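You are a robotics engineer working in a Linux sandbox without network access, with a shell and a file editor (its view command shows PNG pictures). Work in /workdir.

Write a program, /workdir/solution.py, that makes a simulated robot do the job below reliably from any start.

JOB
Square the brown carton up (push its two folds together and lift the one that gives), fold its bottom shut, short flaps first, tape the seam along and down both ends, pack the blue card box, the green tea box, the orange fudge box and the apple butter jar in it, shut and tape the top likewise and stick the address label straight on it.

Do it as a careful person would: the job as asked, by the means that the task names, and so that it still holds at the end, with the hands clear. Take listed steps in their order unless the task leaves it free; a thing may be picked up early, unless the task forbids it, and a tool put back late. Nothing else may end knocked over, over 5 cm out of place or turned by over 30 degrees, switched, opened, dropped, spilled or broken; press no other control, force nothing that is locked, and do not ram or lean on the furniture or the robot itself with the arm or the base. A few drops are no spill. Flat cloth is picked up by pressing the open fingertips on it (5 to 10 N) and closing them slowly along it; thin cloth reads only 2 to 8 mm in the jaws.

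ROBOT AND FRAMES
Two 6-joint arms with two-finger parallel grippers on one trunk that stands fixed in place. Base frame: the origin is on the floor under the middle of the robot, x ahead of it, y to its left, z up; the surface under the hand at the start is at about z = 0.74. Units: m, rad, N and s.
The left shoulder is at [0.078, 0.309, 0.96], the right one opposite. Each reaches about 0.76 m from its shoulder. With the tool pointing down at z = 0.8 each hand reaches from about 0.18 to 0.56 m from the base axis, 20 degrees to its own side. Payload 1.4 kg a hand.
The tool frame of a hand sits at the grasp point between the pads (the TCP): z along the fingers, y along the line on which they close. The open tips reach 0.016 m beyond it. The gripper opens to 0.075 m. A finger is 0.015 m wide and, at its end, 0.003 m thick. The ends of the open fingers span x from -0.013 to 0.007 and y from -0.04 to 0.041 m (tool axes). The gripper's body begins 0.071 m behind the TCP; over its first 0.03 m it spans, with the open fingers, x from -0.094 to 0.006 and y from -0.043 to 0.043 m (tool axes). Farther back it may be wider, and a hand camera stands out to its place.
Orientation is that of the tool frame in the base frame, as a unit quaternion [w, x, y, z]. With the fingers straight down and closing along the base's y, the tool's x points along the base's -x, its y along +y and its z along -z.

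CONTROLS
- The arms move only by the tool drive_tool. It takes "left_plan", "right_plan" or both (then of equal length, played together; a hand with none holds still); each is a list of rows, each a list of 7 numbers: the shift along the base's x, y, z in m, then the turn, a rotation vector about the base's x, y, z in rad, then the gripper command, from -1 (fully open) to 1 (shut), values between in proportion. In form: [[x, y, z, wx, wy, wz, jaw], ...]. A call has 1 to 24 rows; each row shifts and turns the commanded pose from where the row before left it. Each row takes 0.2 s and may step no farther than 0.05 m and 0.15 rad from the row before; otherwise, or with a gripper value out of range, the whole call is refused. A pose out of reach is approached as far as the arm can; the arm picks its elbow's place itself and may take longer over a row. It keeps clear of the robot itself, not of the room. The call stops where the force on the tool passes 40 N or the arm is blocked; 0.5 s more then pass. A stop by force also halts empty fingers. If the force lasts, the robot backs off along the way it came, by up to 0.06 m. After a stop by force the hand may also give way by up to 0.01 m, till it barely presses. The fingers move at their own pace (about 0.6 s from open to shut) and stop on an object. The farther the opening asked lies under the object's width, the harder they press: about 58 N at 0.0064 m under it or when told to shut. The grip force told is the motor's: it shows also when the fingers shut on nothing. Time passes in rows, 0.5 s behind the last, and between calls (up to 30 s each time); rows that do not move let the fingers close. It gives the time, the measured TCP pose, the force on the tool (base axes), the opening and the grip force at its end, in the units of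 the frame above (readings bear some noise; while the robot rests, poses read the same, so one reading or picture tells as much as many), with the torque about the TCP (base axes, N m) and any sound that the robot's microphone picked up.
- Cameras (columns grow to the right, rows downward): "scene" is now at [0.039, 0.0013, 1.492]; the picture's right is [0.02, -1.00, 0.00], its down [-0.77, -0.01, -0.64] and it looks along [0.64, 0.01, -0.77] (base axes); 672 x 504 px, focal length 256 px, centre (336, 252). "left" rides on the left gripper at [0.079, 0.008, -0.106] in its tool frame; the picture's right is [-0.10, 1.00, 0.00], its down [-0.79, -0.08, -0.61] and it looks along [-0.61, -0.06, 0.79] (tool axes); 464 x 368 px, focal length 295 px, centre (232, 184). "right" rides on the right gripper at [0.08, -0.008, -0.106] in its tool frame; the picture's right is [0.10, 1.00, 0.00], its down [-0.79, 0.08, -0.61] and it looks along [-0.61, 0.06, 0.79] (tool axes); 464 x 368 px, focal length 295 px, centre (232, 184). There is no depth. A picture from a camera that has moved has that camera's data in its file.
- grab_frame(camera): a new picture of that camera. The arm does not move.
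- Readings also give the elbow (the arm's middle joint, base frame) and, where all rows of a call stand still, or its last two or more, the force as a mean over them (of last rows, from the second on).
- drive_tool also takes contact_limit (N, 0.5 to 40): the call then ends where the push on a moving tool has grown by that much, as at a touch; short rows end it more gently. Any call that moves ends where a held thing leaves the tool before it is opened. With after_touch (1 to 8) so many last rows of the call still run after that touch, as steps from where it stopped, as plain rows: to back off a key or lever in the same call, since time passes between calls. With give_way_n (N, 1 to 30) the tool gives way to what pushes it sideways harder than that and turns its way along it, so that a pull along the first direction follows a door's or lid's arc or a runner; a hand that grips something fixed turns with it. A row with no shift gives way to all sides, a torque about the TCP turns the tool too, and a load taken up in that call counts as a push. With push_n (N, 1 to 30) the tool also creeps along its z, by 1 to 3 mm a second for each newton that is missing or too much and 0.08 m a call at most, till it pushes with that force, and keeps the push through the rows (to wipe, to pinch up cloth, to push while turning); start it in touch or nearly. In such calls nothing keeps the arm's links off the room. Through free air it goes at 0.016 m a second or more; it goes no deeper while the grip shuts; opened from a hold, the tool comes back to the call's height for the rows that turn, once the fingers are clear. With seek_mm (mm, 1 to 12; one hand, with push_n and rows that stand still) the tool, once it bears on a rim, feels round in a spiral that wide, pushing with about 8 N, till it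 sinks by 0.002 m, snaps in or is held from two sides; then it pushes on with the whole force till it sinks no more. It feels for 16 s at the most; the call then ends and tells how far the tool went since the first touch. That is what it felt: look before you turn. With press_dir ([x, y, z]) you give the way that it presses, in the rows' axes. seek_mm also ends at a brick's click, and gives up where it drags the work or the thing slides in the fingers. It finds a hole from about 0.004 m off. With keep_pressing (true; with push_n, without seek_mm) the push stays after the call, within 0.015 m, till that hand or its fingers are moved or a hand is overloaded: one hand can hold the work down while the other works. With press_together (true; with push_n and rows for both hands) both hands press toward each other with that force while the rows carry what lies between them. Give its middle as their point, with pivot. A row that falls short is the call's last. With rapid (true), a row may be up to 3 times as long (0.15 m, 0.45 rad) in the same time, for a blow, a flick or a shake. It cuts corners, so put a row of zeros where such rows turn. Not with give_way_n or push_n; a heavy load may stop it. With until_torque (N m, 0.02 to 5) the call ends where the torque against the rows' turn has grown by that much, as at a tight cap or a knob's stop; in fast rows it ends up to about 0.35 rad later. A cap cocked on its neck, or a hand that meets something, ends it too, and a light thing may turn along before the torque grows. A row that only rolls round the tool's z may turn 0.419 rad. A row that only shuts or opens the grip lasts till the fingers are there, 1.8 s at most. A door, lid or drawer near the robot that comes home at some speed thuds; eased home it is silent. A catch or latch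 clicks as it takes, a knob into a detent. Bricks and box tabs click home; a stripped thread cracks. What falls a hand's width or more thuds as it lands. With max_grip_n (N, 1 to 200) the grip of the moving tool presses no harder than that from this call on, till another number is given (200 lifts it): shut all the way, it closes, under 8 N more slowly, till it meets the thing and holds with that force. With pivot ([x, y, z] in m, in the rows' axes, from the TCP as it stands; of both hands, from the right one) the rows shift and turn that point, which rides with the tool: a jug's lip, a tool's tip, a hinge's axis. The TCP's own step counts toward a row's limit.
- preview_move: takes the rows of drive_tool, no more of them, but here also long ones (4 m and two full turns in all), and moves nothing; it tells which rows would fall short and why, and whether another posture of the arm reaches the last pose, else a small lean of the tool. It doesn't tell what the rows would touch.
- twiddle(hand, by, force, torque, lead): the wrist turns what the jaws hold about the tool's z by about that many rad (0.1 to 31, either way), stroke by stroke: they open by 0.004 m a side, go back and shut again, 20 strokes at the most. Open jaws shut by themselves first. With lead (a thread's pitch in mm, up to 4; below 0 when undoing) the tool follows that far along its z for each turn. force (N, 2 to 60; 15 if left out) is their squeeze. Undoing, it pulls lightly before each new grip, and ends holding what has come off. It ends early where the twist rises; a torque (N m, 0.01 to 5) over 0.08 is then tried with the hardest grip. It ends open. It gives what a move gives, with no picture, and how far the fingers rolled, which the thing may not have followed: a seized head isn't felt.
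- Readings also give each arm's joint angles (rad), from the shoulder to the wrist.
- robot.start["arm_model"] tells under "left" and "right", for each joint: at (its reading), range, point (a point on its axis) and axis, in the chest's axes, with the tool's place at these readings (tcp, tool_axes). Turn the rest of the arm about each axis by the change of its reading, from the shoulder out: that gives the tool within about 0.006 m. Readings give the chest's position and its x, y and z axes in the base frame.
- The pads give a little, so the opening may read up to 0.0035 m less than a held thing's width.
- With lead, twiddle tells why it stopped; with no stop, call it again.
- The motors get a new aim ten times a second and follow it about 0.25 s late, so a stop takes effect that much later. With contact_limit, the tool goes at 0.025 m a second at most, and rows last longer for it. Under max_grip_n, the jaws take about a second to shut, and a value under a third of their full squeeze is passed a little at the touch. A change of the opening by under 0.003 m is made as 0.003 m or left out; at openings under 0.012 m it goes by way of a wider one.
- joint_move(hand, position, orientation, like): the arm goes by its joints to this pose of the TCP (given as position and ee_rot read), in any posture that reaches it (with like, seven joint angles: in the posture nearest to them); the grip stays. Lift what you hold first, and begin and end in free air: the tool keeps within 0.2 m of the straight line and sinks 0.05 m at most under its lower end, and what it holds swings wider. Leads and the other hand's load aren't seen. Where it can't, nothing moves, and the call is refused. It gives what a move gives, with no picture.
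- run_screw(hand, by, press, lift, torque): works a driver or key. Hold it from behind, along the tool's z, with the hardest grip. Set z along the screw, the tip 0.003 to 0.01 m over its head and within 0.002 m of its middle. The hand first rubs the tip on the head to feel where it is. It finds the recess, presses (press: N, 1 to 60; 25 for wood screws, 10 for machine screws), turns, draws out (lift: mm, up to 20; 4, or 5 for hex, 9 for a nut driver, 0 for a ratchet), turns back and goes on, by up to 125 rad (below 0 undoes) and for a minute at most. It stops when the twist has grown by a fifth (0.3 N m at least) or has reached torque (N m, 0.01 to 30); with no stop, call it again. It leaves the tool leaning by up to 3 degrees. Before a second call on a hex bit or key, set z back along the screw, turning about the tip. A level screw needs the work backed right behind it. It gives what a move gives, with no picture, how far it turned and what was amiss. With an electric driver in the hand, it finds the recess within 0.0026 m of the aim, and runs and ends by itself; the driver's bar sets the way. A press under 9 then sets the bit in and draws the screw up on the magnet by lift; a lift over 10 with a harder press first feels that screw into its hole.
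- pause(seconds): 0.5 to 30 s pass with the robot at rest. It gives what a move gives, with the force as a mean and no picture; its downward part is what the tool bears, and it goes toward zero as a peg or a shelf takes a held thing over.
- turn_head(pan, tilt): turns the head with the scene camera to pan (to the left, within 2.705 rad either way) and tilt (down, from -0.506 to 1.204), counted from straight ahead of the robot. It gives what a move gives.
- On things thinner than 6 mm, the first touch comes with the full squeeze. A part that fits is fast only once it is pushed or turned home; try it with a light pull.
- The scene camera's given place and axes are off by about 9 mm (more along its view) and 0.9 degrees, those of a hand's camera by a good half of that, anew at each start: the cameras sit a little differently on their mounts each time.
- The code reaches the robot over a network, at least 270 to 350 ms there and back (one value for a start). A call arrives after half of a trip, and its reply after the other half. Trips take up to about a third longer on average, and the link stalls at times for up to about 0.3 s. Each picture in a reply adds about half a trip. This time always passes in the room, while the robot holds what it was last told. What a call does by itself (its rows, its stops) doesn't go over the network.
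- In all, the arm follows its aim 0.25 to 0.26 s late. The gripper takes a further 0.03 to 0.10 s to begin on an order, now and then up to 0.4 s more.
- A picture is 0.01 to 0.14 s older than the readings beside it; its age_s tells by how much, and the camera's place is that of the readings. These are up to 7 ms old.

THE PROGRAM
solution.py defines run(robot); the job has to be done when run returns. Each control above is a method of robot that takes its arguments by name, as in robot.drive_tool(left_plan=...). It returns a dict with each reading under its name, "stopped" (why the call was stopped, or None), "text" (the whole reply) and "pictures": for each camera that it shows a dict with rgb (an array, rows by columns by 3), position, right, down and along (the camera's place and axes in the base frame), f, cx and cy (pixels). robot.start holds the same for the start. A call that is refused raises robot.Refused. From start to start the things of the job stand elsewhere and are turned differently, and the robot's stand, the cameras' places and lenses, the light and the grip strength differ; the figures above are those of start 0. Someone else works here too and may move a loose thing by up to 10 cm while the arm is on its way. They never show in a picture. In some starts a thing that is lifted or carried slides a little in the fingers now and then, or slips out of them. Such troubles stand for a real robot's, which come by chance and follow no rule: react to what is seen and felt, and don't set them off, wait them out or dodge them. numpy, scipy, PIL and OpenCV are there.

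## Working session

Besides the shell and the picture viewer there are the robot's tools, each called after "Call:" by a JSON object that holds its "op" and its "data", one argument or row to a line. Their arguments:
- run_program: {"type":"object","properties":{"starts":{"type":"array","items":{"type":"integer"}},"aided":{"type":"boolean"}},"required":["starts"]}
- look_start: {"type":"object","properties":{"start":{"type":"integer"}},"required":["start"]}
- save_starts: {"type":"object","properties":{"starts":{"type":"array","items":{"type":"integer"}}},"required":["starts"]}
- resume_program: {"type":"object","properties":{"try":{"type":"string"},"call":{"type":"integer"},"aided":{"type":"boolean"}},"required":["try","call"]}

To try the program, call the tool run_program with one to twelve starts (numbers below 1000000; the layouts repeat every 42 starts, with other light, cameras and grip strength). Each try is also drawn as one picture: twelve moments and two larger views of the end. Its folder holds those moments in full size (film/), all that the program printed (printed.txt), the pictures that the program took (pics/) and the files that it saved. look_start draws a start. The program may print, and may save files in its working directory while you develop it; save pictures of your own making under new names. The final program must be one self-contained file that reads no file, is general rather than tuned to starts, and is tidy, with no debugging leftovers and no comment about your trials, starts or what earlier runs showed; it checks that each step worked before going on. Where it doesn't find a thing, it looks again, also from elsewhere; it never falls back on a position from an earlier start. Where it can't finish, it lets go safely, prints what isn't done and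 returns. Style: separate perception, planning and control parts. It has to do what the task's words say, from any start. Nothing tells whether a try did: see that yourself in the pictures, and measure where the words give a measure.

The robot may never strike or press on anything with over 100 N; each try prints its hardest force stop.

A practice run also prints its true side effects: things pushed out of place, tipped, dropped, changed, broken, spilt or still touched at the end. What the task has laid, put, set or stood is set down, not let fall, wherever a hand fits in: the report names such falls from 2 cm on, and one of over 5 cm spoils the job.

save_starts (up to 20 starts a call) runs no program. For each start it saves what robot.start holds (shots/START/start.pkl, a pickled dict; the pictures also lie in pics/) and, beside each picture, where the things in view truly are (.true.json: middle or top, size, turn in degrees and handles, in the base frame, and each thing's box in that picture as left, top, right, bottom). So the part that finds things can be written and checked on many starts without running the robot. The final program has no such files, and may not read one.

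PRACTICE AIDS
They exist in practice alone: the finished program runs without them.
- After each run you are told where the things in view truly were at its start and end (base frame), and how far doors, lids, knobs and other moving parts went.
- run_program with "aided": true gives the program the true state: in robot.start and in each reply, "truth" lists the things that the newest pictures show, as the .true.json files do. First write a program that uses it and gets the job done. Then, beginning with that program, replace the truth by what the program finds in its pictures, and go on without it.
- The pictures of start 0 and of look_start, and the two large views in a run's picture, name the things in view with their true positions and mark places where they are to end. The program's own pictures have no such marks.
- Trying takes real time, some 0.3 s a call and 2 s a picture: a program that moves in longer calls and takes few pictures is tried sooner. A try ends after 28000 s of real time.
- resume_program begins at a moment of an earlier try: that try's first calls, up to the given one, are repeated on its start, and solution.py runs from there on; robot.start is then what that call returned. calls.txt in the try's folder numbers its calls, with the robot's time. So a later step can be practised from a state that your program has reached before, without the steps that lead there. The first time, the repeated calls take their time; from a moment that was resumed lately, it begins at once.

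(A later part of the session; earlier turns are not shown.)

Call:
{"op": "run_program", "data": {
  "starts": [11],
  "aided": true
}}

```text
start 11: the program ran to its end; ended at 45 s after 29 calls; force stops 0; side effects: care carton right is still touched; care carton left is still touched; picture: runs/011_start11/film.png
truly, at the start (base frame, m): blue card box middle [0.27, 0.08, 0.75], turned 3.0 degrees; brown carton inside top [0.325, -0.12, 0.823], turned -90.0 degrees; green tea box middle [0.304, 0.257, 0.759], turned 120.0 degrees; orange fudge box middle [0.46, 0.26, 0.755], turned 13.0 degrees; apple butter jar middle [0.487, 0.031, 0.764], turned 107.0 degrees; address label middle [0.515, 0.14, 0.815], turned -90.0 degrees; brown carton left bottom flap middle [0.283, -0.09, 0.748], turned to 0.0 degrees (shut 90.0, open 0.0); brown carton front bottom flap middle [0.279, -0.12, 0.742], turned to 0.0 degrees (shut 90.0, open 0.0); brown carton left wall middle [0.37, -0.09, 0.748], turned to 2.0 degrees (shut 90.0, open 0.0); brown carton left top flap middle [0.457, -0.09, 0.748], turned to 0.0 degrees (shut 90.0, open 0.0); brown carton back bottom flap middle [0.279, -0.28, 0.751], turned to 0.0 degrees (shut 90.0, open 0.0); brown carton front top flap middle [0.461, -0.12, 0.742], turned to 0.0 degrees (shut 90.0, open 0.0); brown carton back wall middle [0.37, -0.28, 0.751], turned to 178.0 degrees (shut 90.0, open 0.0); brown carton back top flap middle [0.461, -0.28, 0.751], turned to 0.0 degrees (shut 90.0, open 0.0); label feeder middle [0.541, 0.14, 0.777], turned -90.0 degrees; leaflet middle [0.709, -0.22, 0.873], turned -90.0 degrees
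truly, at the end (base frame, m): brown carton middle [0.37, -0.106, 0.796], turned -91.0 degrees; blue card box middle [0.27, 0.08, 0.75], turned 3.0 degrees; brown carton inside top [0.325, -0.064, 0.867], turned -91.0 degrees; green tea box middle [0.304, 0.257, 0.759], turned 120.0 degrees; orange fudge box middle [0.46, 0.26, 0.755], turned 13.0 degrees; apple butter jar middle [0.487, 0.031, 0.764], turned 107.0 degrees; address label middle [0.515, 0.14, 0.815], turned -90.0 degrees; brown carton right wall middle [0.367, -0.269, 0.893], turned to 2.0 degrees (shut 90.0, open 0.0); brown carton left wall middle [0.37, -0.076, 0.787], turned to 2.0 degrees (shut 90.0, open 0.0); brown carton back wall middle [0.368, -0.24, 0.884], turned to 178.0 degrees (shut 90.0, open 0.0); brown carton right top flap middle [0.455, -0.27, 0.893], turned to -0.0 degrees (shut 90.0, open 0.0); brown carton right bottom flap middle [0.28, -0.268, 0.893], turned to -0.0 degrees (shut 90.0, open 0.0); brown carton back top flap middle [0.459, -0.241, 0.884], turned to 0.0 degrees (shut 90.0, open 0.0); brown carton left top flap middle [0.457, -0.077, 0.787], turned to 0.0 degrees (shut 90.0, open 0.0); brown carton left bottom flap middle [0.282, -0.075, 0.787], turned to 0.0 degrees (shut 90.0, open 0.0); brown carton back bottom flap middle [0.276, -0.238, 0.884], turned to 0.0 degrees (shut 90.0, open 0.0)
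truly, parts that move: brown carton left bottom flap turns from 90 (shut) to 0 (open) degrees: 0 at the start, 0 to 0 on the way, 0 at the end; brown carton front bottom flap turns from 90 (shut) to 0 (open) degrees: 0 at the start, 0 to 0 on the way, -0 at the end; brown carton left wall turns from 90 (shut) to 0 (open) degrees: 2 at the start, 2 to 2 on the way, 2 at the end; brown carton left top flap turns from 90 (shut) to 0 (open) degrees: 0 at the start, 0 to 0 on the way, 0 at the end; brown carton back bottom flap turns from 90 (shut) to 0 (open) degrees: 0 at the start, 0 to 0 on the way, 0 at the end; brown carton front top flap turns from 90 (shut) to 0 (open) degrees: 0 at the start, 0 to 0 on the way, -0 at the end; brown carton back wall turns from 90 (shut) to 0 (open) degrees: 178 at the start, 178 to 178 on the way, 178 at the end; brown carton back top flap turns from 90 (shut) to 0 (open) degrees: 0 at the start, 0 to 0 on the way, 0 at the end
4s l tip [368  10 800] err [-2  0  0] 0.4deg F [-2  2  2] g0.0
4s r tip [ 370 -404  799] err [ 0  1 -1] 0.8deg F [-3  0  0] g0.0
5s l tip [372   4 740] err [ 2 -1  4] 0.1deg F [-1  2  4] g0.0
5s r tip [ 370 -404  738] err [ 0 -1  1] 0.5deg F [ 1 -1  2] g0.0
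7s l tip [373  -7 740] err [ 4 10  5] 1.1deg F [-2  6  5] g0.0
7s r tip [ 372 -393  738] err [  2 -11   1] 2.0deg F [ 1 -4  2] g0.0
   T bw=178 lw=2 rw=2 [0.37, -0.12, 0.742] -90.0 0
10s r tip [ 374 -393  748] err [  4 -12  -3] 3.2deg F [-2 -3  0] g0.0
   T bw=178 lw=2 rw=2 [0.371, -0.119, 0.745] -90.0 2
12s r tip [ 374 -392  761] err [  4 -13  -3] 3.6deg F [-2 -1  0] g0.0
   T bw=178 lw=2 rw=2 [0.371, -0.119, 0.748] -90.0 4
15s r tip [ 373 -389  785] err [  3 -16  -5] 4.4deg F [-2 -2  1] g0.0
   T bw=178 lw=2 rw=2 [0.371, -0.119, 0.755] -90.0 7
18s r tip [ 369 -353  831] err [-1 -8 -5] 2.5deg F [-5  2  1] g0.0
   T bw=178 lw=2 rw=2 [0.37, -0.114, 0.775] -91.0 18
21s r tip [ 368 -319  869] err [ -2 -14  -1] 2.0deg F [ 1 -8  2] g0.0
   T bw=178 lw=2 rw=2 [0.369, -0.109, 0.789] -91.0 26
24s r tip [ 371 -301  899] err [  1 -32  14] 4.4deg F [  1 -21  12] g0.0
   T bw=178 lw=2 rw=2 [0.369, -0.104, 0.798] -91.0 31
27s r tip [ 375 -245  915] err [  4 -17  24] 4.7deg F [  2 -18  11] g0.0
   T bw=178 lw=2 rw=2 [0.369, -0.096, 0.81] -91.0 39
30s r tip [ 381 -227  933] err [  9 -26  44] 8.5deg F [ -1 -24  19] g0.0
   T bw=178 lw=2 rw=2 [0.37, -0.092, 0.816] -90.0 42
30s l tip [374  -7 740]  F [0 6 5] g0.0
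  IK right [ 0.37  -0.324  0.907] [-0.44  0.77  1.44  1.54  0.67 -0.76] 0.01
  IK right [ 0.37  -0.334  0.908] [-0.47  0.79  1.4   1.54  0.69 -0.79] 0.025
34s r tip [ 370 -309  895] err [-1 11 -5] 1.0deg F [ 1  0 -1] g0.0
   T bw=178 lw=2 rw=2 [0.37, -0.106, 0.796] -91.0 30
   T bw=178 lw=2 rw=2 [0.37, -0.106, 0.796] -91.0 30
```

```bash
cd /workdir
cat > e.py <<'E'
def run(robot):
    b=Bot(robot)
    RL=Rx(-35)@DOWN; RR=Rx(20)@DOWN
    b.go2(T([.37,.01,.80],RL,1),T([.37,-.405,.80],RR,1))
    b.go2(T([.37,.005,.736],RL),T([.37,-.403,.737],RR),step=0.015)
    for d in (.015,.03,.04,.05,.06,.07):
        b.go2(T([.37,-.007-d,.736],Rx(-35-d*100)@DOWN),T([.37,-.393+d,.738],Rx(20+d*150)@DOWN),step=0.005)
        b.pic('scene');b.tr()
        if b.truth['brown carton left wall']['now']>8: break
    b.pic(L);b.pic(Rr)
E
./mk.sh e.py
```

```text
(no output)
```

Call:
{"op": "run_program", "data": {
  "starts": [11],
  "aided": true
}}

```text
start 11: the program ran to its end; ended at 18 s after 16 calls; force stops 1, the hardest at 40 N; side effects: care carton is still touched; care carton left is still touched; care carton right is still touched; picture: runs/012_start11/film.png
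truly, at the start (base frame, m): blue card box middle [0.27, 0.08, 0.75], turned 3.0 degrees; brown carton inside top [0.325, -0.12, 0.823], turned -90.0 degrees; green tea box middle [0.304, 0.257, 0.759], turned 120.0 degrees; orange fudge box middle [0.46, 0.26, 0.755], turned 13.0 degrees; apple butter jar middle [0.487, 0.031, 0.764], turned 107.0 degrees; address label middle [0.515, 0.14, 0.815], turned -90.0 degrees; brown carton left bottom flap middle [0.283, -0.09, 0.748], turned to 0.0 degrees (shut 90.0, open 0.0); brown carton front bottom flap middle [0.279, -0.12, 0.742], turned to 0.0 degrees (shut 90.0, open 0.0); brown carton left wall middle [0.37, -0.09, 0.748], turned to 2.0 degrees (shut 90.0, open 0.0); brown carton left top flap middle [0.457, -0.09, 0.748], turned to 0.0 degrees (shut 90.0, open 0.0); brown carton back bottom flap middle [0.279, -0.28, 0.751], turned to 0.0 degrees (shut 90.0, open 0.0); brown carton front top flap middle [0.461, -0.12, 0.742], turned to 0.0 degrees (shut 90.0, open 0.0); brown carton back wall middle [0.37, -0.28, 0.751], turned to 178.0 degrees (shut 90.0, open 0.0); brown carton back top flap middle [0.461, -0.28, 0.751], turned to 0.0 degrees (shut 90.0, open 0.0); label feeder middle [0.541, 0.14, 0.777], turned -90.0 degrees; leaflet middle [0.709, -0.22, 0.873], turned -90.0 degrees
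truly, at the end (base frame, m): brown carton middle [0.372, -0.122, 0.742], turned -89.0 degrees; blue card box middle [0.27, 0.08, 0.75], turned 3.0 degrees; brown carton inside top [0.327, -0.122, 0.824], turned -89.0 degrees; green tea box middle [0.304, 0.257, 0.759], turned 120.0 degrees; orange fudge box middle [0.46, 0.26, 0.755], turned 13.0 degrees; apple butter jar middle [0.487, 0.031, 0.764], turned 107.0 degrees; address label middle [0.515, 0.14, 0.815], turned -90.0 degrees; brown carton right wall middle [0.373, -0.312, 0.745], turned to 2.0 degrees (shut 90.0, open 0.0); brown carton left wall middle [0.371, -0.091, 0.748], turned to 2.0 degrees (shut 90.0, open 0.0); brown carton back wall middle [0.373, -0.281, 0.751], turned to 178.0 degrees (shut 90.0, open 0.0); brown carton left top flap middle [0.459, -0.091, 0.748], turned to 0.0 degrees (shut 90.0, open 0.0); brown carton right bottom flap middle [0.286, -0.312, 0.745], turned to -0.0 degrees (shut 90.0, open 0.0); brown carton left bottom flap middle [0.284, -0.092, 0.748], turned to 0.0 degrees (shut 90.0, open 0.0); red tape gun middle [0.384, -0.536, 0.769], turned 10.0 degrees; brown carton back top flap middle [0.464, -0.281, 0.751], turned to 0.0 degrees (shut 90.0, open 0.0); brown carton front top flap middle [0.463, -0.121, 0.742], turned to -0.0 degrees (shut 90.0, open 0.0)
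truly, parts that move: brown carton left bottom flap turns from 90 (shut) to 0 (open) degrees: 0 at the start, 0 to 0 on the way, 0 at the end; brown carton front bottom flap turns from 90 (shut) to 0 (open) degrees: 0 at the start, 0 to 0 on the way, 0 at the end; brown carton left wall turns from 90 (shut) to 0 (open) degrees: 2 at the start, 2 to 2 on the way, 2 at the end; brown carton left top flap turns from 90 (shut) to 0 (open) degrees: 0 at the start, 0 to 0 on the way, 0 at the end; brown carton back bottom flap turns from 90 (shut) to 0 (open) degrees: 0 at the start, 0 to 0 on the way, 0 at the end; brown carton front top flap turns from 90 (shut) to 0 (open) degrees: 0 at the start, 0 to 0 on the way, -0 at the end; brown carton back wall turns from 90 (shut) to 0 (open) degrees: 178 at the start, 178 to 178 on the way, 178 at the end; brown carton back top flap turns from 90 (shut) to 0 (open) degrees: 0 at the start, 0 to 0 on the way, 0 at the end
4s l tip [369  11 800] err [-1  0  0] 0.4deg F [-1  1  1] g0.0
4s r tip [ 370 -404  799] err [ 0  1 -1] 0.4deg F [-6  2  1] g0.0
6s l tip [372   5 741] err [2 0 5] 0.1deg F [ 2 -1  1] g0.0
6s r tip [ 371 -404  740] err [ 1 -1  3] 0.5deg F [ 2 -2 -1] g0.0
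8s l tip [374  -7 741] err [ 4 15  5] 1.8deg F [-2  8  6] g0.0
8s r tip [ 371 -392  738] err [  1 -14   0] 2.4deg F [ 0 -5  2] g0.0
   T bw=178 lw=2 None None None
10s l tip [374  -8 741] err [ 4 28  5] 4.6deg F [-4 14 10] g0.0
10s r tip [ 372 -391  738] err [  2 -27   1] 5.0deg F [-1 -7  4] g0.0
   T bw=178 lw=2 None None None
11s l tip [374  -9 741] err [ 4 37  5] 6.2deg F [-2 17 14] g0.0
11s r tip [ 372 -391  738] err [  2 -36   1] 6.9deg F [  0 -10   4] g0.0
   T bw=178 lw=2 None None None
13s l tip [373 -10 741] err [ 4 46  6] 8.1deg F [-5 24 18] g0.0
13s r tip [ 373 -390  738] err [  3 -44   1] 8.9deg F [ -3 -12   6] g0.0
   T bw=178 lw=2 None None None
15s l tip [374 -11 741] err [ 4 54  6] 9.2deg F [-4 24 17] g0.0
15s r tip [ 374 -390  738] err [  4 -55   1] 11.0deg F [  0 -16   6] g0.0
   T bw=178 lw=2 None None None
  STOP stopped in row 2 (left hand): the force on the tool passed its limit at 40 N (the readings are from after the stop); the commanded pose is now the mea
17s l tip [374  -6 742] err [ 4 69  8] 12.1deg F [2 1 0] g0.0
17s r tip [ 376 -397  739] err [  6 -70   3] 14.9deg F [ 0 -1  1] g0.0
   T bw=178 lw=2 None None None
```

```bash
cd /workdir; python3 - <<'E'
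from vis import *
lg=load('012')
for r,d in zip(lg,(.015,.03,.04,.05,.06)):
    for h,t in ((L,T([.37,-.007-d,.736],Rx(-35-d*100)@DOWN)),(Rr,T([.37,-.393+d,.738],Rx(20+d*150)@DOWN))):
        q=np.array(r[h+'_joint angles'])[J]; qc,e=ARM[h].ik(t[0],t[1],q)
        p,R,P,A=ARM[h].fk(q,True)
        tau=np.cross(A,p-P)@np.array(r[h+'_force'])+A@np.array(r[h+'_wrist_torque'])
        if d>0.035: print(h[0],np.round(qc-q,3),np.round(-tau,2),np.round(-tau/(qc-q)))
E
```

```text
l [ 0.064  0.044 -0.013 -0.14  -0.035  0.04 ] [ 4.57  3.31 -1.19 -1.74 -0.2   0.39] [72. 75. 94. 12.  6. 10.]
r [ 0.042  0.015  0.018  0.012 -0.11   0.035] [ 3.09  1.99  2.04  0.67 -1.25  0.44] [ 74. 130. 111.  57.  11.  13.]
l [ 0.078  0.053 -0.013 -0.182 -0.046  0.049] [ 5.85  3.82 -2.45 -2.81 -0.16  0.61] [ 75.  72. 194.  15.   4.  12.]
r [ 0.051  0.024  0.017  0.019 -0.141  0.044] [ 4.09  2.49  1.69  0.12 -1.75  0.56] [ 80. 106.  99.   6.  12.  13.]
l [ 0.09   0.065 -0.024 -0.204 -0.051  0.061] [ 6.23  3.48 -2.47 -2.75 -0.4   0.57] [ 69.  53. 102.  13.   8.   9.]
r [ 0.063  0.03   0.022  0.025 -0.173  0.059] [ 4.92  3.16  3.16  0.91 -2.09  0.66] [ 79. 105. 146.  36.  12.  11.]
```

```bash
cd /workdir
python3 - <<'E'
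s=open('lib.py').read()
s=s.replace("    def tip(s,h)","""    def ff(s,h,t,F,M=(0,0,0),at=TIP):
        q,e=ARM[h].ik(t[0],t[1],s.q(h)); p,R,P,A=ARM[h].fk(q,True)
        tau=np.cross(A,p+R@at-P)@np.array(F,float)+A@np.array(M,float)
        return (*ARM[h].fk(q+tau/KP),t[2] if len(t)>2 else None)
    def tip(s,h)""").replace("TIP=V(0,0,0.016)\n","TIP=V(0,0,0.016); KP=V(80,80,80,10,10,10)\n")
s=s.replace("""            r=s.note(s.robot.drive_tool(**a,**kw))
""","""            r=s.note(s.robot.drive_tool(**a,**kw))
            s.calls.append((dict(s.cmd),{k:v for k,v in r.items() if k not in('pictures','text')}))
""").replace("s.log=[];","s.log=[]; s.calls=[];").replace("pickle.dump(s.log,open('log.pkl','wb'))","pickle.dump(s.log,open('log.pkl','wb')); pickle.dump(s.calls,open('calls.pkl','wb'))")
open('lib.py','w').write(s)
E
cat > e.py <<'E'
def run(robot):
    b=Bot(robot)
    RL=Rx(-25)@DOWN; RR=Rx(-12)@DOWN
    b.go2(T([.37,.01,.80],RL,1),T([.37,-.405,.80],RR,1))
    b.go2(T([.37,.005,.738],RL),T([.37,-.403,.738],RR),step=0.015)
    for F in (5,10,14,18,22,26,30):
        b.go2(b.ff(L,T([.373,-.008,.740],RL),[0,-F,-1.5]),b.ff(Rr,T([.373,-.392,.739],RR),[0,F,-.5]),step=0.005)
        b.pic('scene');b.tr()
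        if b.truth['brown carton left wall']['now']>8: break
    b.pic(L);b.pic(Rr);b.tr()
E
./mk.sh e.py
```

```text
(no output)
```

Call:
{"op": "run_program", "data": {
  "starts": [11],
  "aided": true
}}

```text
start 11: the program ran to its end; ended at 24 s after 18 calls; force stops 0; side effects: care carton is still touched; care carton back is still touched; picture: runs/013_start11/film.png
truly, at the start (base frame, m): blue card box middle [0.27, 0.08, 0.75], turned 3.0 degrees; brown carton inside top [0.325, -0.12, 0.823], turned -90.0 degrees; green tea box middle [0.304, 0.257, 0.759], turned 120.0 degrees; orange fudge box middle [0.46, 0.26, 0.755], turned 13.0 degrees; apple butter jar middle [0.487, 0.031, 0.764], turned 107.0 degrees; address label middle [0.515, 0.14, 0.815], turned -90.0 degrees; brown carton left bottom flap middle [0.283, -0.09, 0.748], turned to 0.0 degrees (shut 90.0, open 0.0); brown carton front bottom flap middle [0.279, -0.12, 0.742], turned to 0.0 degrees (shut 90.0, open 0.0); brown carton left wall middle [0.37, -0.09, 0.748], turned to 2.0 degrees (shut 90.0, open 0.0); brown carton left top flap middle [0.457, -0.09, 0.748], turned to 0.0 degrees (shut 90.0, open 0.0); brown carton back bottom flap middle [0.279, -0.28, 0.751], turned to 0.0 degrees (shut 90.0, open 0.0); brown carton front top flap middle [0.461, -0.12, 0.742], turned to 0.0 degrees (shut 90.0, open 0.0); brown carton back wall middle [0.37, -0.28, 0.751], turned to 178.0 degrees (shut 90.0, open 0.0); brown carton back top flap middle [0.461, -0.28, 0.751], turned to 0.0 degrees (shut 90.0, open 0.0); label feeder middle [0.541, 0.14, 0.777], turned -90.0 degrees; leaflet middle [0.709, -0.22, 0.873], turned -90.0 degrees
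truly, at the end (base frame, m): brown carton middle [0.371, -0.118, 0.742], turned -90.0 degrees; blue card box middle [0.27, 0.08, 0.75], turned 3.0 degrees; brown carton inside top [0.326, -0.118, 0.824], turned -90.0 degrees; green tea box middle [0.304, 0.257, 0.759], turned 120.0 degrees; orange fudge box middle [0.46, 0.26, 0.755], turned 13.0 degrees; apple butter jar middle [0.487, 0.031, 0.764], turned 107.0 degrees; address label middle [0.515, 0.14, 0.815], turned -90.0 degrees; brown carton left wall middle [0.371, -0.088, 0.749], turned to 2.0 degrees (shut 90.0, open 0.0); brown carton back wall middle [0.37, -0.278, 0.751], turned to 178.0 degrees (shut 90.0, open 0.0); brown carton left top flap middle [0.459, -0.088, 0.749], turned to 0.0 degrees (shut 90.0, open 0.0); brown carton left bottom flap middle [0.284, -0.087, 0.749], turned to 0.0 degrees (shut 90.0, open 0.0); red tape gun middle [0.384, -0.536, 0.769], turned 10.0 degrees; brown carton back top flap middle [0.461, -0.278, 0.751], turned to 0.0 degrees (shut 90.0, open 0.0); brown carton back bottom flap middle [0.279, -0.277, 0.751], turned to 0.0 degrees (shut 90.0, open 0.0); brown carton front top flap middle [0.462, -0.118, 0.742], turned to 0.1 degrees (shut 90.0, open 0.0); brown carton front bottom flap middle [0.28, -0.117, 0.742], turned to 0.0 degrees (shut 90.0, open 0.0)
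truly, parts that move: brown carton left bottom flap turns from 90 (shut) to 0 (open) degrees: 0 at the start, 0 to 0 on the way, 0 at the end; brown carton front bottom flap turns from 90 (shut) to 0 (open) degrees: 0 at the start, 0 to 0 on the way, 0 at the end; brown carton left wall turns from 90 (shut) to 0 (open) degrees: 2 at the start, 2 to 2 on the way, 2 at the end; brown carton left top flap turns from 90 (shut) to 0 (open) degrees: 0 at the start, 0 to 0 on the way, 0 at the end; brown carton back bottom flap turns from 90 (shut) to 0 (open) degrees: 0 at the start, 0 to 0 on the way, 0 at the end; brown carton front top flap turns from 90 (shut) to 0 (open) degrees: 0 at the start, 0 to 0.1 on the way, 0.1 at the end; brown carton back wall turns from 90 (shut) to 0 (open) degrees: 178 at the start, 178 to 178 on the way, 178 at the end; brown carton back top flap turns from 90 (shut) to 0 (open) degrees: 0 at the start, 0 to 0 on the way, 0 at the end
4s l tip [369  10 800] err [-1  0  0] 0.2deg F [-3  3  2] g0.0
4s r tip [ 369 -404  800] err [-1  1  0] 0.3deg F [-6  0  1] g0.0
5s l tip [373   4 741] err [ 3 -1  3] 0.3deg F [-1  1  4] g0.0
5s r tip [ 370 -403  740] err [0 0 2] 0.3deg F [-1  0  2] g0.0
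8s l tip [372  -6 741] err [-4 23 -7] 5.2deg F [-2  7  2] g0.0
8s r tip [ 371 -393  740] err [  1 -24   5] 5.2deg F [-2 -6  0] g0.0
   T bw=178 lw=2 None None None
10s l tip [372  -7 742] err [ -7  46 -21] 11.1deg F [-3 11  2] g0.0
10s r tip [ 372 -392  740] err [  6 -44   7] 10.2deg F [  1 -10   1] g0.0
   T bw=178 lw=2 None None None
13s l tip [372  -9 743] err [ -9  64 -34] 15.5deg F [-2 16  2] g0.0
13s r tip [ 372 -390  739] err [  9 -61   7] 14.1deg F [  0 -14   0] g0.0
   T bw=178 lw=2 None None None
15s l tip [372 -10 743] err [ -9  80 -48] 20.0deg F [ 6 14  1] g0.0
15s r tip [ 370 -389  739] err [ 12 -77   6] 18.0deg F [ -2 -18   1] g0.0
   T bw=178 lw=2 None None None
17s l tip [372 -11 744] err [ -7  96 -63] 24.5deg F [ 0 21  2] g0.0
17s r tip [ 370 -388  739] err [ 16 -93   4] 21.9deg F [  0 -21   1] g0.0
   T bw=178 lw=2 None None None
20s l tip [372 -12 744] err [ -5 111 -78] 29.0deg F [ 1 25  2] g0.0
20s r tip [ 370 -387  738] err [  21 -109    1] 25.7deg F [  0 -25   1] g0.0
   T bw=178 lw=2 None None None
22s l tip [372 -13 744] err [ -1 124 -94] 33.4deg F [ 1 27  6] g0.0
22s r tip [ 370 -384  739] err [  25 -123   -2] 29.5deg F [  2 -31  -1] g0.0
   T bw=178 lw=2 None None None
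   T bw=178 lw=2 [0.371, -0.118, 0.742] -90.0 0
```

```bash
cd /workdir
cat > e.py <<'E'
def run(robot):
    b=Bot(robot)
    RL=Rx(-30)@DOWN; RR=Rx(10)@DOWN
    b.go2(T([.37,.01,.80],RL,1),T([.37,-.405,.80],RR,1))
    b.go2(T([.37,.005,.738],RL),T([.37,-.403,.738],RR),step=0.015)
    def P(F,h): 
        a=h/.38
        return b.ff(L,T([.373,-.006-F*.0002,.740],RL),[0,-F,-3]),b.ff(Rr,T([.373,-.394+F*.0002+h*h/.76,.741+h],RR),[0,F,-F*a])
    for F in (8,16,24,32):
        b.go2(*P(F,0),step=0.005)
        b.go2(*P(F,.025),step=0.003)
        b.pic('scene');b.tr()
        if b.truth['brown carton left wall']['now']>3: break
        b.go2(*P(F,0),step=0.005)
    b.pic(L);b.pic(Rr);b.tr()
E
./mk.sh e.py
```

```text
(no output)
```

Call:
{"op": "run_program", "data": {
  "starts": [11],
  "aided": true
}}

```text
start 11: the program ran to its end; ended at 49 s after 22 calls; force stops 1, the hardest at 40 N; side effects: none; picture: runs/014_start11/film.png
truly, at the start (base frame, m): blue card box middle [0.27, 0.08, 0.75], turned 3.0 degrees; brown carton inside top [0.325, -0.12, 0.823], turned -90.0 degrees; green tea box middle [0.304, 0.257, 0.759], turned 120.0 degrees; orange fudge box middle [0.46, 0.26, 0.755], turned 13.0 degrees; apple butter jar middle [0.487, 0.031, 0.764], turned 107.0 degrees; address label middle [0.515, 0.14, 0.815], turned -90.0 degrees; brown carton left bottom flap middle [0.283, -0.09, 0.748], turned to 0.0 degrees (shut 90.0, open 0.0); brown carton front bottom flap middle [0.279, -0.12, 0.742], turned to 0.0 degrees (shut 90.0, open 0.0); brown carton left wall middle [0.37, -0.09, 0.748], turned to 2.0 degrees (shut 90.0, open 0.0); brown carton left top flap middle [0.457, -0.09, 0.748], turned to 0.0 degrees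 (shut 90.0, open 0.0); brown carton back bottom flap middle [0.279, -0.28, 0.751], turned to 0.0 degrees (shut 90.0, open 0.0); brown carton front top flap middle [0.461, -0.12, 0.742], turned to 0.0 degrees (shut 90.0, open 0.0); brown carton back wall middle [0.37, -0.28, 0.751], turned to 178.0 degrees (shut 90.0, open 0.0); brown carton back top flap middle [0.461, -0.28, 0.751], turned to 0.0 degrees (shut 90.0, open 0.0); label feeder middle [0.541, 0.14, 0.777], turned -90.0 degrees; leaflet middle [0.709, -0.22, 0.873], turned -90.0 degrees
truly, at the end (base frame, m): blue card box middle [0.284, 0.158, 0.75], turned -2.0 degrees; brown carton inside top [0.424, -0.009, 0.824], turned -119.0 degrees; green tea box middle [0.304, 0.257, 0.759], turned 120.0 degrees; orange fudge box middle [0.46, 0.26, 0.755], turned 13.0 degrees; apple butter jar middle [0.624, 0.047, 0.764], turned 52.0 degrees; address label middle [0.515, 0.141, 0.815], turned -91.0 degrees; brown carton right wall middle [0.371, -0.197, 0.745], turned to 2.0 degrees (shut 90.0, open 0.0); brown carton back wall middle [0.386, -0.17, 0.751], turned to 178.0 degrees (shut 90.0, open 0.0); brown carton right bottom flap middle [0.295, -0.154, 0.745], turned to 0.1 degrees (shut 90.0, open 0.0); brown carton back bottom flap middle [0.306, -0.126, 0.751], turned to 0.3 degrees (shut 90.0, open 0.0); brown carton right top flap middle [0.447, -0.239, 0.745], turned to -0.0 degrees (shut 90.0, open 0.0); brown carton back top flap middle [0.465, -0.214, 0.751], turned to 0.3 degrees (shut 90.0, open 0.0); brown carton front bottom flap middle [0.383, 0.014, 0.742], turned to 0.0 degrees (shut 90.0, open 0.0); brown carton left wall middle [0.478, -0.004, 0.748], turned to 2.0 degrees (shut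 90.0, open 0.0); brown carton left bottom flap middle [0.401, 0.039, 0.748], turned to 0.1 degrees (shut 90.0, open 0.0); brown carton front top flap middle [0.543, -0.075, 0.742], turned to -0.0 degrees (shut 90.0, open 0.0)
truly, parts that move: brown carton left bottom flap turns from 90 (shut) to 0 (open) degrees: 0 at the start, 0 to 0.1 on the way, 0.1 at the end; brown carton front bottom flap turns from 90 (shut) to 0 (open) degrees: 0 at the start, 0 to 0.1 on the way, 0 at the end; brown carton left wall turns from 90 (shut) to 0 (open) degrees: 2 at the start, 2 to 2.1 on the way, 2 at the end; brown carton left top flap turns from 90 (shut) to 0 (open) degrees: 0 at the start, 0 to 0.4 on the way, 0.4 at the end; brown carton back bottom flap turns from 90 (shut) to 0 (open) degrees: 0 at the start, 0 to 0.3 on the way, 0.3 at the end; brown carton front top flap turns from 90 (shut) to 0 (open) degrees: 0 at the start, 0 to 0 on the way, -0 at the end; brown carton back wall turns from 90 (shut) to 0 (open) degrees: 178 at the start, 177.9 to 178 on the way, 178 at the end; brown carton back top flap turns from 90 (shut) to 0 (open) degrees: 0 at the start, 0 to 0.3 on the way, 0.3 at the end
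4s l tip [369  11 800] err [-1  0  1] 0.4deg F [-1  1  2] g0.0
4s r tip [ 369 -404  800] err [-1  1  0] 0.5deg F [-3  0  0] g0.0
5s l tip [372   4 741] err [ 2 -1  3] 0.3deg F [0 1 3] g0.0
5s r tip [ 370 -404  740] err [ 0 -1  2] 0.6deg F [-2  0  1] g0.0
8s l tip [371  -7 743] err [-4 30 -8] 6.4deg F [-3 10  4] g0.0
8s r tip [ 371 -389  741] err [ 10 -37  -4] 8.3deg F [  4 -11  -2] g0.0
11s l tip [371  -7 743] err [-4 30 -8] 6.4deg F [-1 10  5] g0.0
11s r tip [ 370 -389  765] err [  8 -37  -5] 8.3deg F [-2 -8 -2] g0.0
   T bw=178 lw=2 None None None
13s l tip [371  -7 743] err [-4 30 -8] 6.3deg F [-1  9  4] g0.0
13s r tip [ 372 -390  743] err [ 11 -37  -2] 8.8deg F [-2 -8  0] g0.0
16s l tip [371  -9 744] err [ -7  63 -32] 15.2deg F [-1 17  4] g0.0
16s r tip [ 372 -387  742] err [ 22 -73 -13] 17.7deg F [ -1 -17  -3] g0.0
18s l tip [371  -9 744] err [ -7  63 -32] 15.2deg F [-1 18  4] g0.0
18s r tip [ 371 -386  764] err [ 20 -73 -14] 17.3deg F [  4 -19  -3] g0.0
   T bw=178 lw=2 None None None
21s l tip [371  -9 744] err [ -7  63 -32] 15.2deg F [ 0 17  5] g0.0
21s r tip [ 371 -387  743] err [ 22 -73 -12] 17.7deg F [ -1 -16   0] g0.0
23s l tip [370 -12 746] err [ -4  94 -60] 24.0deg F [ 1 23  6] g0.0
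23s r tip [ 372 -385  742] err [  33 -107  -27] 27.0deg F [  0 -24  -1] g0.0
26s l tip [370 -12 746] err [ -4  94 -60] 24.0deg F [ 1 24  5] g0.0
26s r tip [ 371 -384  765] err [  31 -106  -26] 26.5deg F [ -1 -23  -1] g0.0
   T bw=177 lw=2 None None None
28s l tip [370 -12 746] err [ -4  94 -60] 24.0deg F [ 1 24  4] g0.0
28s r tip [ 372 -385  745] err [  34 -107  -24] 27.3deg F [ -2 -24   1] g0.0
  STOP stopped in row 9 (left hand): the force on the tool passed its limit at 40 N (the readings are from after the stop); the commanded pose is now the mea
31s l tip [369  -7 745] err [  1 127 -92] 34.8deg F [0 2 3] g0.0
31s r tip [ 375 -396  741] err [  46 -150  -45] 40.4deg F [ 0 -1  1] g0.0
45s l tip [ 371 -145  845] err [ 4 -5  2] 2.4deg F [-2  2  0] g0.0
45s r tip [ 325 -226  816] err [-4 11  3] 4.4deg F [-2 -1  0] g0.0
   T bw=178 lw=2 None None None
48s l tip [ 371 -145  845] err [ 4 -5  2] 2.4deg F [-1  0  0] g0.0
48s r tip [ 323 -226  798] err [-3 11  6] 4.3deg F [-2  0  1] g0.0
   T bw=178 lw=2 rw=2 None None None
```

```bash
cd /workdir
python3 - <<'E'
s=open('lib.py').read()
s=s.replace("    def tip(s,h)","""    def settle(s,h,t,tol=0.001,n=4):
        for i in range(n):
            e=t[0]-s.p(h)
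            if np.linalg.norm(e)<tol: break
            s.rows({h:[(s.cmd[h][0]+e,s.cmd[h][1],s.jaw[h])]})
        s.show(h,t)
    def tip(s,h)""")
open('lib.py','w').write(s)
E
cat > e.py <<'E'
def run(robot):
    b=Bot(robot)
    RL=Rx(-35)@DOWN; RR=Rx(25)@DOWN
    b.go2(T([.37,.01,.80],RL,1),T([.37,-.405,.80],RR,1))
    b.go2(T([.37,.005,.738],RL),T([.37,-.403,.747],RR),step=0.015)
    b.settle(Rr,T([.37,-.398,.748],RR))
    dz=b.cmd[Rr][0][2]-b.p(Rr)[2]
    def P(F,h): 
        a=h/.38
        return b.ff(L,T([.373,-.006-F*.0002,.740],RL),[0,-F,-2]),b.ff(Rr,T([.371,-.392+F*.0002+h*h/.76,.748+dz+h],RR),[0,F,-F*a])
    b.go2(*P(5,0),step=0.005); b.pic(Rr); b.pic(L)
    for F in (12,19,26):
        b.go2(*P(F,0),step=0.005)
        b.go2(*P(F,.025),step=0.003)
        b.pic('scene');b.tr()
        if b.truth['brown carton left wall']['now']>3: break
        b.go2(*P(F,0),step=0.005)
    b.pic(L);b.pic(Rr);b.tr()
E
./mk.sh e.py
```

```text
(no output)
```

Call:
{"op": "run_program", "data": {
  "starts": [11],
  "aided": true
}}

```text
start 11: the program ran to its end; ended at 34 s after 21 calls; force stops 0; side effects: none; picture: runs/015_start11/film.png
truly, at the start (base frame, m): blue card box middle [0.27, 0.08, 0.75], turned 3.0 degrees; brown carton inside top [0.325, -0.12, 0.823], turned -90.0 degrees; green tea box middle [0.304, 0.257, 0.759], turned 120.0 degrees; orange fudge box middle [0.46, 0.26, 0.755], turned 13.0 degrees; apple butter jar middle [0.487, 0.031, 0.764], turned 107.0 degrees; address label middle [0.515, 0.14, 0.815], turned -90.0 degrees; brown carton left bottom flap middle [0.283, -0.09, 0.748], turned to 0.0 degrees (shut 90.0, open 0.0); brown carton front bottom flap middle [0.279, -0.12, 0.742], turned to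 0.0 degrees (shut 90.0, open 0.0); brown carton left wall middle [0.37, -0.09, 0.748], turned to 2.0 degrees (shut 90.0, open 0.0); brown carton left top flap middle [0.457, -0.09, 0.748], turned to 0.0 degrees (shut 90.0, open 0.0); brown carton back bottom flap middle [0.279, -0.28, 0.751], turned to 0.0 degrees (shut 90.0, open 0.0); brown carton front top flap middle [0.461, -0.12, 0.742], turned to 0.0 degrees (shut 90.0, open 0.0); brown carton back wall middle [0.37, -0.28, 0.751], turned to 178.0 degrees (shut 90.0, open 0.0); brown carton back top flap middle [0.461, -0.28, 0.751], turned to 0.0 degrees (shut 90.0, open 0.0); label feeder middle [0.541, 0.14, 0.777], turned -90.0 degrees; leaflet middle [0.709, -0.22, 0.873], turned -90.0 degrees
truly, at the end (base frame, m): blue card box middle [0.27, 0.08, 0.75], turned 3.0 degrees; brown carton inside top [0.323, -0.139, 0.824], turned -92.0 degrees; green tea box middle [0.304, 0.257, 0.759], turned 120.0 degrees; orange fudge box middle [0.46, 0.26, 0.755], turned 13.0 degrees; apple butter jar middle [0.487, 0.031, 0.764], turned 107.0 degrees; address label middle [0.515, 0.14, 0.815], turned -90.0 degrees; brown carton back wall middle [0.363, -0.3, 0.751], turned to 178.0 degrees (shut 90.0, open 0.0); brown carton left wall middle [0.369, -0.11, 0.748], turned to 2.0 degrees (shut 90.0, open 0.0); brown carton back bottom flap middle [0.272, -0.298, 0.751], turned to 0.0 degrees (shut 90.0, open 0.0); brown carton left bottom flap middle [0.281, -0.108, 0.748], turned to 0.0 degrees (shut 90.0, open 0.0); brown carton left top flap middle [0.456, -0.112, 0.748], turned to 0.0 degrees (shut 90.0, open 0.0); brown carton back top flap middle [0.455, -0.303, 0.751], turned to 0.0 degrees (shut 90.0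, open 0.0); brown carton front bottom flap middle [0.276, -0.138, 0.742], turned to -0.0 degrees (shut 90.0, open 0.0); brown carton front top flap middle [0.459, -0.143, 0.742], turned to -0.0 degrees (shut 90.0, open 0.0); red tape gun middle [0.384, -0.536, 0.769], turned 10.0 degrees; label feeder middle [0.541, 0.14, 0.777], turned -90.0 degrees
truly, parts that move: brown carton left bottom flap turns from 90 (shut) to 0 (open) degrees: 0 at the start, 0 to 0 on the way, 0 at the end; brown carton front bottom flap turns from 90 (shut) to 0 (open) degrees: 0 at the start, 0 to 0 on the way, -0 at the end; brown carton left wall turns from 90 (shut) to 0 (open) degrees: 2 at the start, 2 to 2 on the way, 2 at the end; brown carton left top flap turns from 90 (shut) to 0 (open) degrees: 0 at the start, 0 to 0 on the way, 0 at the end; brown carton back bottom flap turns from 90 (shut) to 0 (open) degrees: 0 at the start, 0 to 0 on the way, 0 at the end; brown carton front top flap turns from 90 (shut) to 0 (open) degrees: 0 at the start, 0 to 0 on the way, -0 at the end; brown carton back wall turns from 90 (shut) to 0 (open) degrees: 178 at the start, 178 to 178 on the way, 178 at the end; brown carton back top flap turns from 90 (shut) to 0 (open) degrees: 0 at the start, 0 to 0 on the way, 0 at the end
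4s l tip [368  10 800] err [-2  0  0] 0.4deg F [-2  2  1] g0.0
4s r tip [ 370 -405  800] err [0 0 0] 0.5deg F [-6  3  1] g0.0
6s l tip [371   4 741] err [ 1 -1  3] 0.1deg F [0 2 3] g0.0
6s r tip [ 370 -403  749] err [0 0 2] 0.6deg F [-4  2  2] g0.0
8s r tip [ 370 -398  747] err [ 0  0 -1] 0.3deg F [ 1 -2 -1] g0.0
10s l tip [372  -5 742] err [-2 18 -3] 3.5deg F [-2  7  5] g0.0
10s r tip [ 371 -389  748] err [  7 -23  -6] 5.6deg F [ 0 -5  2] g0.0
13s l tip [376 -53 767] err [0 1 0] 0.1deg F [-2  1  0] g0.0
13s r tip [ 353 -331  768] err [0 0 1] 0.4deg F [ 2 -3 -1] g0.0
16s l tip [376 -52 768] err [0 1 0] 0.1deg F [ 0  1 -1] g0.0
16s r tip [ 353 -331  789] err [-2  0 -2] 0.5deg F [ 0  0 -1] g0.0
   T bw=178 lw=2 rw=2 [0.368, -0.14, 0.742] -92.0 0
18s l tip [376 -53 768] err [0 1 0] 0.1deg F [0 0 1] g0.0
18s r tip [ 353 -331  770] err [ 0 -1  2] 0.7deg F [0 1 1] g0.0
20s l tip [375 -81 790] err [-1  1 -1] 0.4deg F [ 4 -3 -2] g0.0
20s r tip [ 345 -299  785] err [ 0 -1  1] 0.6deg F [ 0 -1  1] g0.0
23s l tip [375 -81 790] err [ 0  1 -2] 0.3deg F [ 0  0 -1] g0.0
23s r tip [ 345 -300  803] err [-1 -1 -2] 0.2deg F [ 2 -1 -2] g0.0
   T bw=178 lw=2 rw=2 [0.368, -0.14, 0.742] -92.0 0
25s l tip [375 -81 790] err [ 0  1 -2] 0.2deg F [ 0  0 -1] g0.0
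25s r tip [ 345 -299  786] err [ 0 -1  2] 0.7deg F [-2  1  2] g0.0
28s l tip [ 372 -107  816] err [ 1  1 -1] 0.1deg F [-1  2  0] g0.0
28s r tip [ 338 -272  802] err [ 0 -2 -1] 0.8deg F [ 1 -1  0] g0.0
30s l tip [ 372 -107  817] err [ 1  1 -1] 0.1deg F [-1  0  0] g0.0
30s r tip [ 340 -271  821] err [ 0 -1 -2] 0.4deg F [ 1 -2 -2] g0.0
   T bw=178 lw=2 rw=2 [0.368, -0.14, 0.742] -92.0 0
32s l tip [ 372 -107  817] err [ 1  1 -1] 0.1deg F [ 0  1 -1] g0.0
32s r tip [ 338 -270  803] err [ 0 -1  1] 0.5deg F [-4  1  2] g0.0
   T bw=178 lw=2 rw=2 [0.368, -0.14, 0.742] -92.0 0
```

```bash
cd /workdir; python3 - <<'E'
from vis import *
lg=load('015')
ims=[]
for r in lg[:2]:
    p=list(r['pictures'].values())[0]
    ims.append(cv2.resize(p['rgb'][::-1,::-1,::-1][150:290,160:310],None,fx=3,fy=3,interpolation=cv2.INTER_CUBIC))
p=load('008')[4]['pictures']['right']
ims.append(cv2.resize(p['rgb'][::-1,::-1,::-1][130:270,60:210],None,fx=3,fy=3,interpolation=cv2.INTER_CUBIC))
cv2.imwrite('v/a.png',np.hstack(ims))
E
```

```text
(no output)
```

View /workdir/v/a.png

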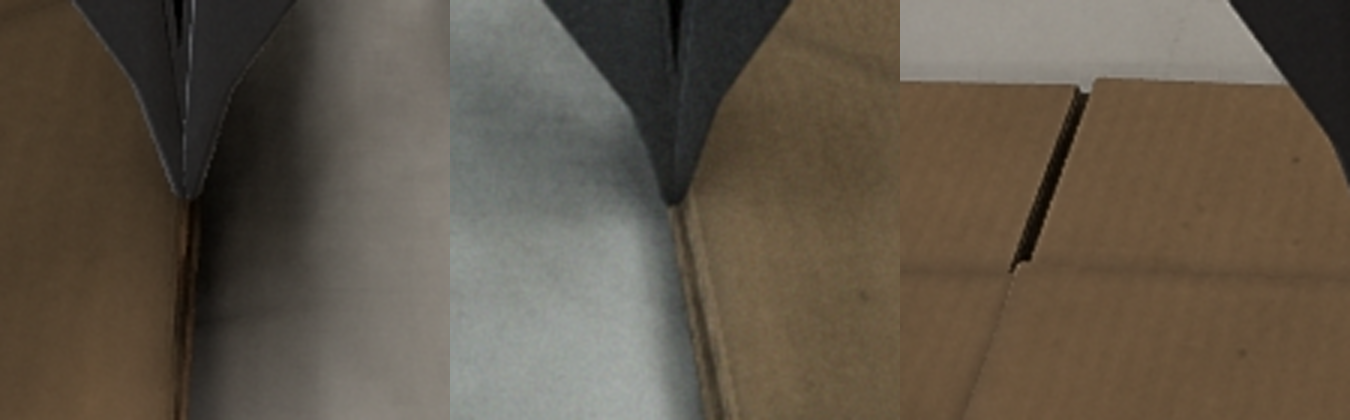

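```bash
cd /workdir
python3 - <<'E'
from vis import *
ims=[]
for s in (0,6,7,12,13,14,16,17,18,22,26,29,32,36,37):
    d=pickle.load(open(f'shots/{s}/start.pkl','rb'))
    im=ortho(d['pictures']['scene'],0.74,0.08,0.95,-0.75,0.5,0.0045,grid=0.1)
    im=np.ascontiguousarray(np.rot90(im))
    cv2.putText(im,str(s),(3,15),0,0.5,(0,255,255),1); ims.append(im)
cv2.imwrite('v/a.png',np.vstack([np.hstack(ims[i:i+5]) for i in range(0,15,5)]))
import json
for s in range(42):
    T={}
    for f in glob.glob(f'shots/{s}/pics/*.true.json'):
        for t in json.load(open(f))['things']: T[t['name']]=t
    if 'leaflet' in T: print(s,T['leaflet']['centre'][:2],T['leaflet']['yaw'],T['brown carton inside']['top'][:2],end=' | ')
E
```

```text
8 [0.696, -0.228] -84.0 [0.335, -0.193] | 11 [0.709, -0.22] -90.0 [0.325, -0.12] | 12 [0.749, -0.343] -101.0 [0.437, -0.287] | 14 [0.705, -0.323] -97.0 [0.303, -0.174] | 19 [0.759, -0.22] -90.0 [0.404, -0.172] | 21 [0.706, -0.19] -91.0 [0.361, -0.119] | 23 [0.759, -0.32] -90.0 [0.321, -0.268] | 27 [0.668, -0.263] -92.0 [0.339, -0.122] | 36 [0.634, -0.194] -88.0 [0.273, -0.2] | 40 [0.693, -0.239] -88.0 [0.325, -0.185] | 
```

View /workdir/v/a.png

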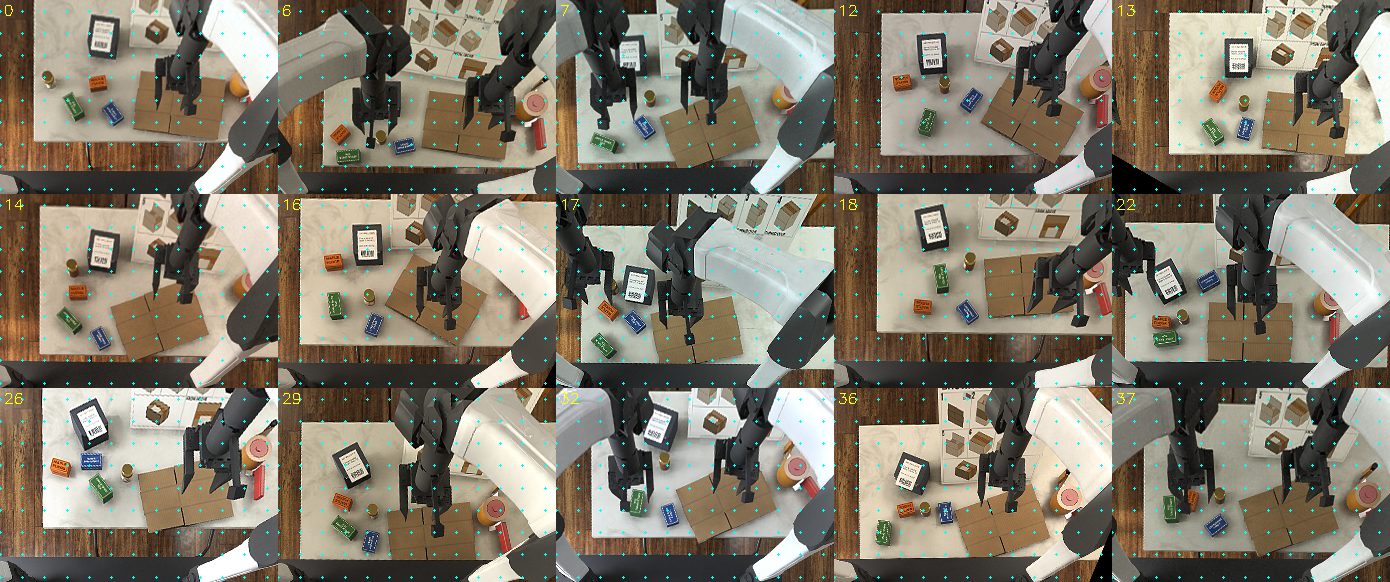

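```bash
cd /workdir
cat > e.py <<'E'
def run(robot):
    b=Bot(robot)
    RL=Rx(-30)@DOWN; RR=Ry(-22)@Rz(-90)@DOWN
    b.go2(T([.37,-.07,.80],RL,1),T([.25,-.28,.80],RR,1))
    b.go2(b.ff(L,T([.37,-.07,.749],RL),[0,0,-7]),T([.228,-.28,.741],RR),step=0.015)
    b.go(Rr,*b.ff(Rr,T([.241,-.28,.741],RR),[3,0,0]),step=0.004); b.pic(Rr); b.tr()
    b.go(Rr,*b.ff(Rr,T([.243,-.28,.765],RR),[2,0,0]),step=0.004); b.pic(Rr); b.tr()
    for th in (30,60):
        a=np.radians(th)
        b.go(Rr,*T([.319-.062*np.cos(a),-.28,.749+.062*np.sin(a)],RR),step=0.006); b.pic('scene');b.tr()
    b.go(Rr,*T([.25,-.28,.80],RR),step=0.01); b.pic('scene');b.tr()
    b.go2(T([.30,-.07,.83],RL),T([.28,-.38,.84],RR))
    RL=Rx(-30)@Ry(-25)@DOWN; RR=Rx(15)@DOWN
    b.go2(T([.255,-.20,.80],RL),T([.33,-.41,.80],RR))
    b.go2(b.ff(L,T([.262,-.20,.743],RL),[0,0,-8]),T([.33,-.403,.739],RR),step=0.015)
    b.pic('scene');b.tr()
    b.go(Rr,*b.ff(Rr,T([.33,-.391,.740],RR),[0,3,0]),step=0.004)
    b.go(Rr,*b.ff(Rr,T([.33,-.388,.77],RR),[0,3,0]),step=0.004)
    b.pic('scene');b.tr()
    b.go(Rr,*T([.33,-.42,.77],RR),step=0.004)
    b.pic('scene');b.tr()
E
./mk.sh e.py
```

```text
(no output)
```

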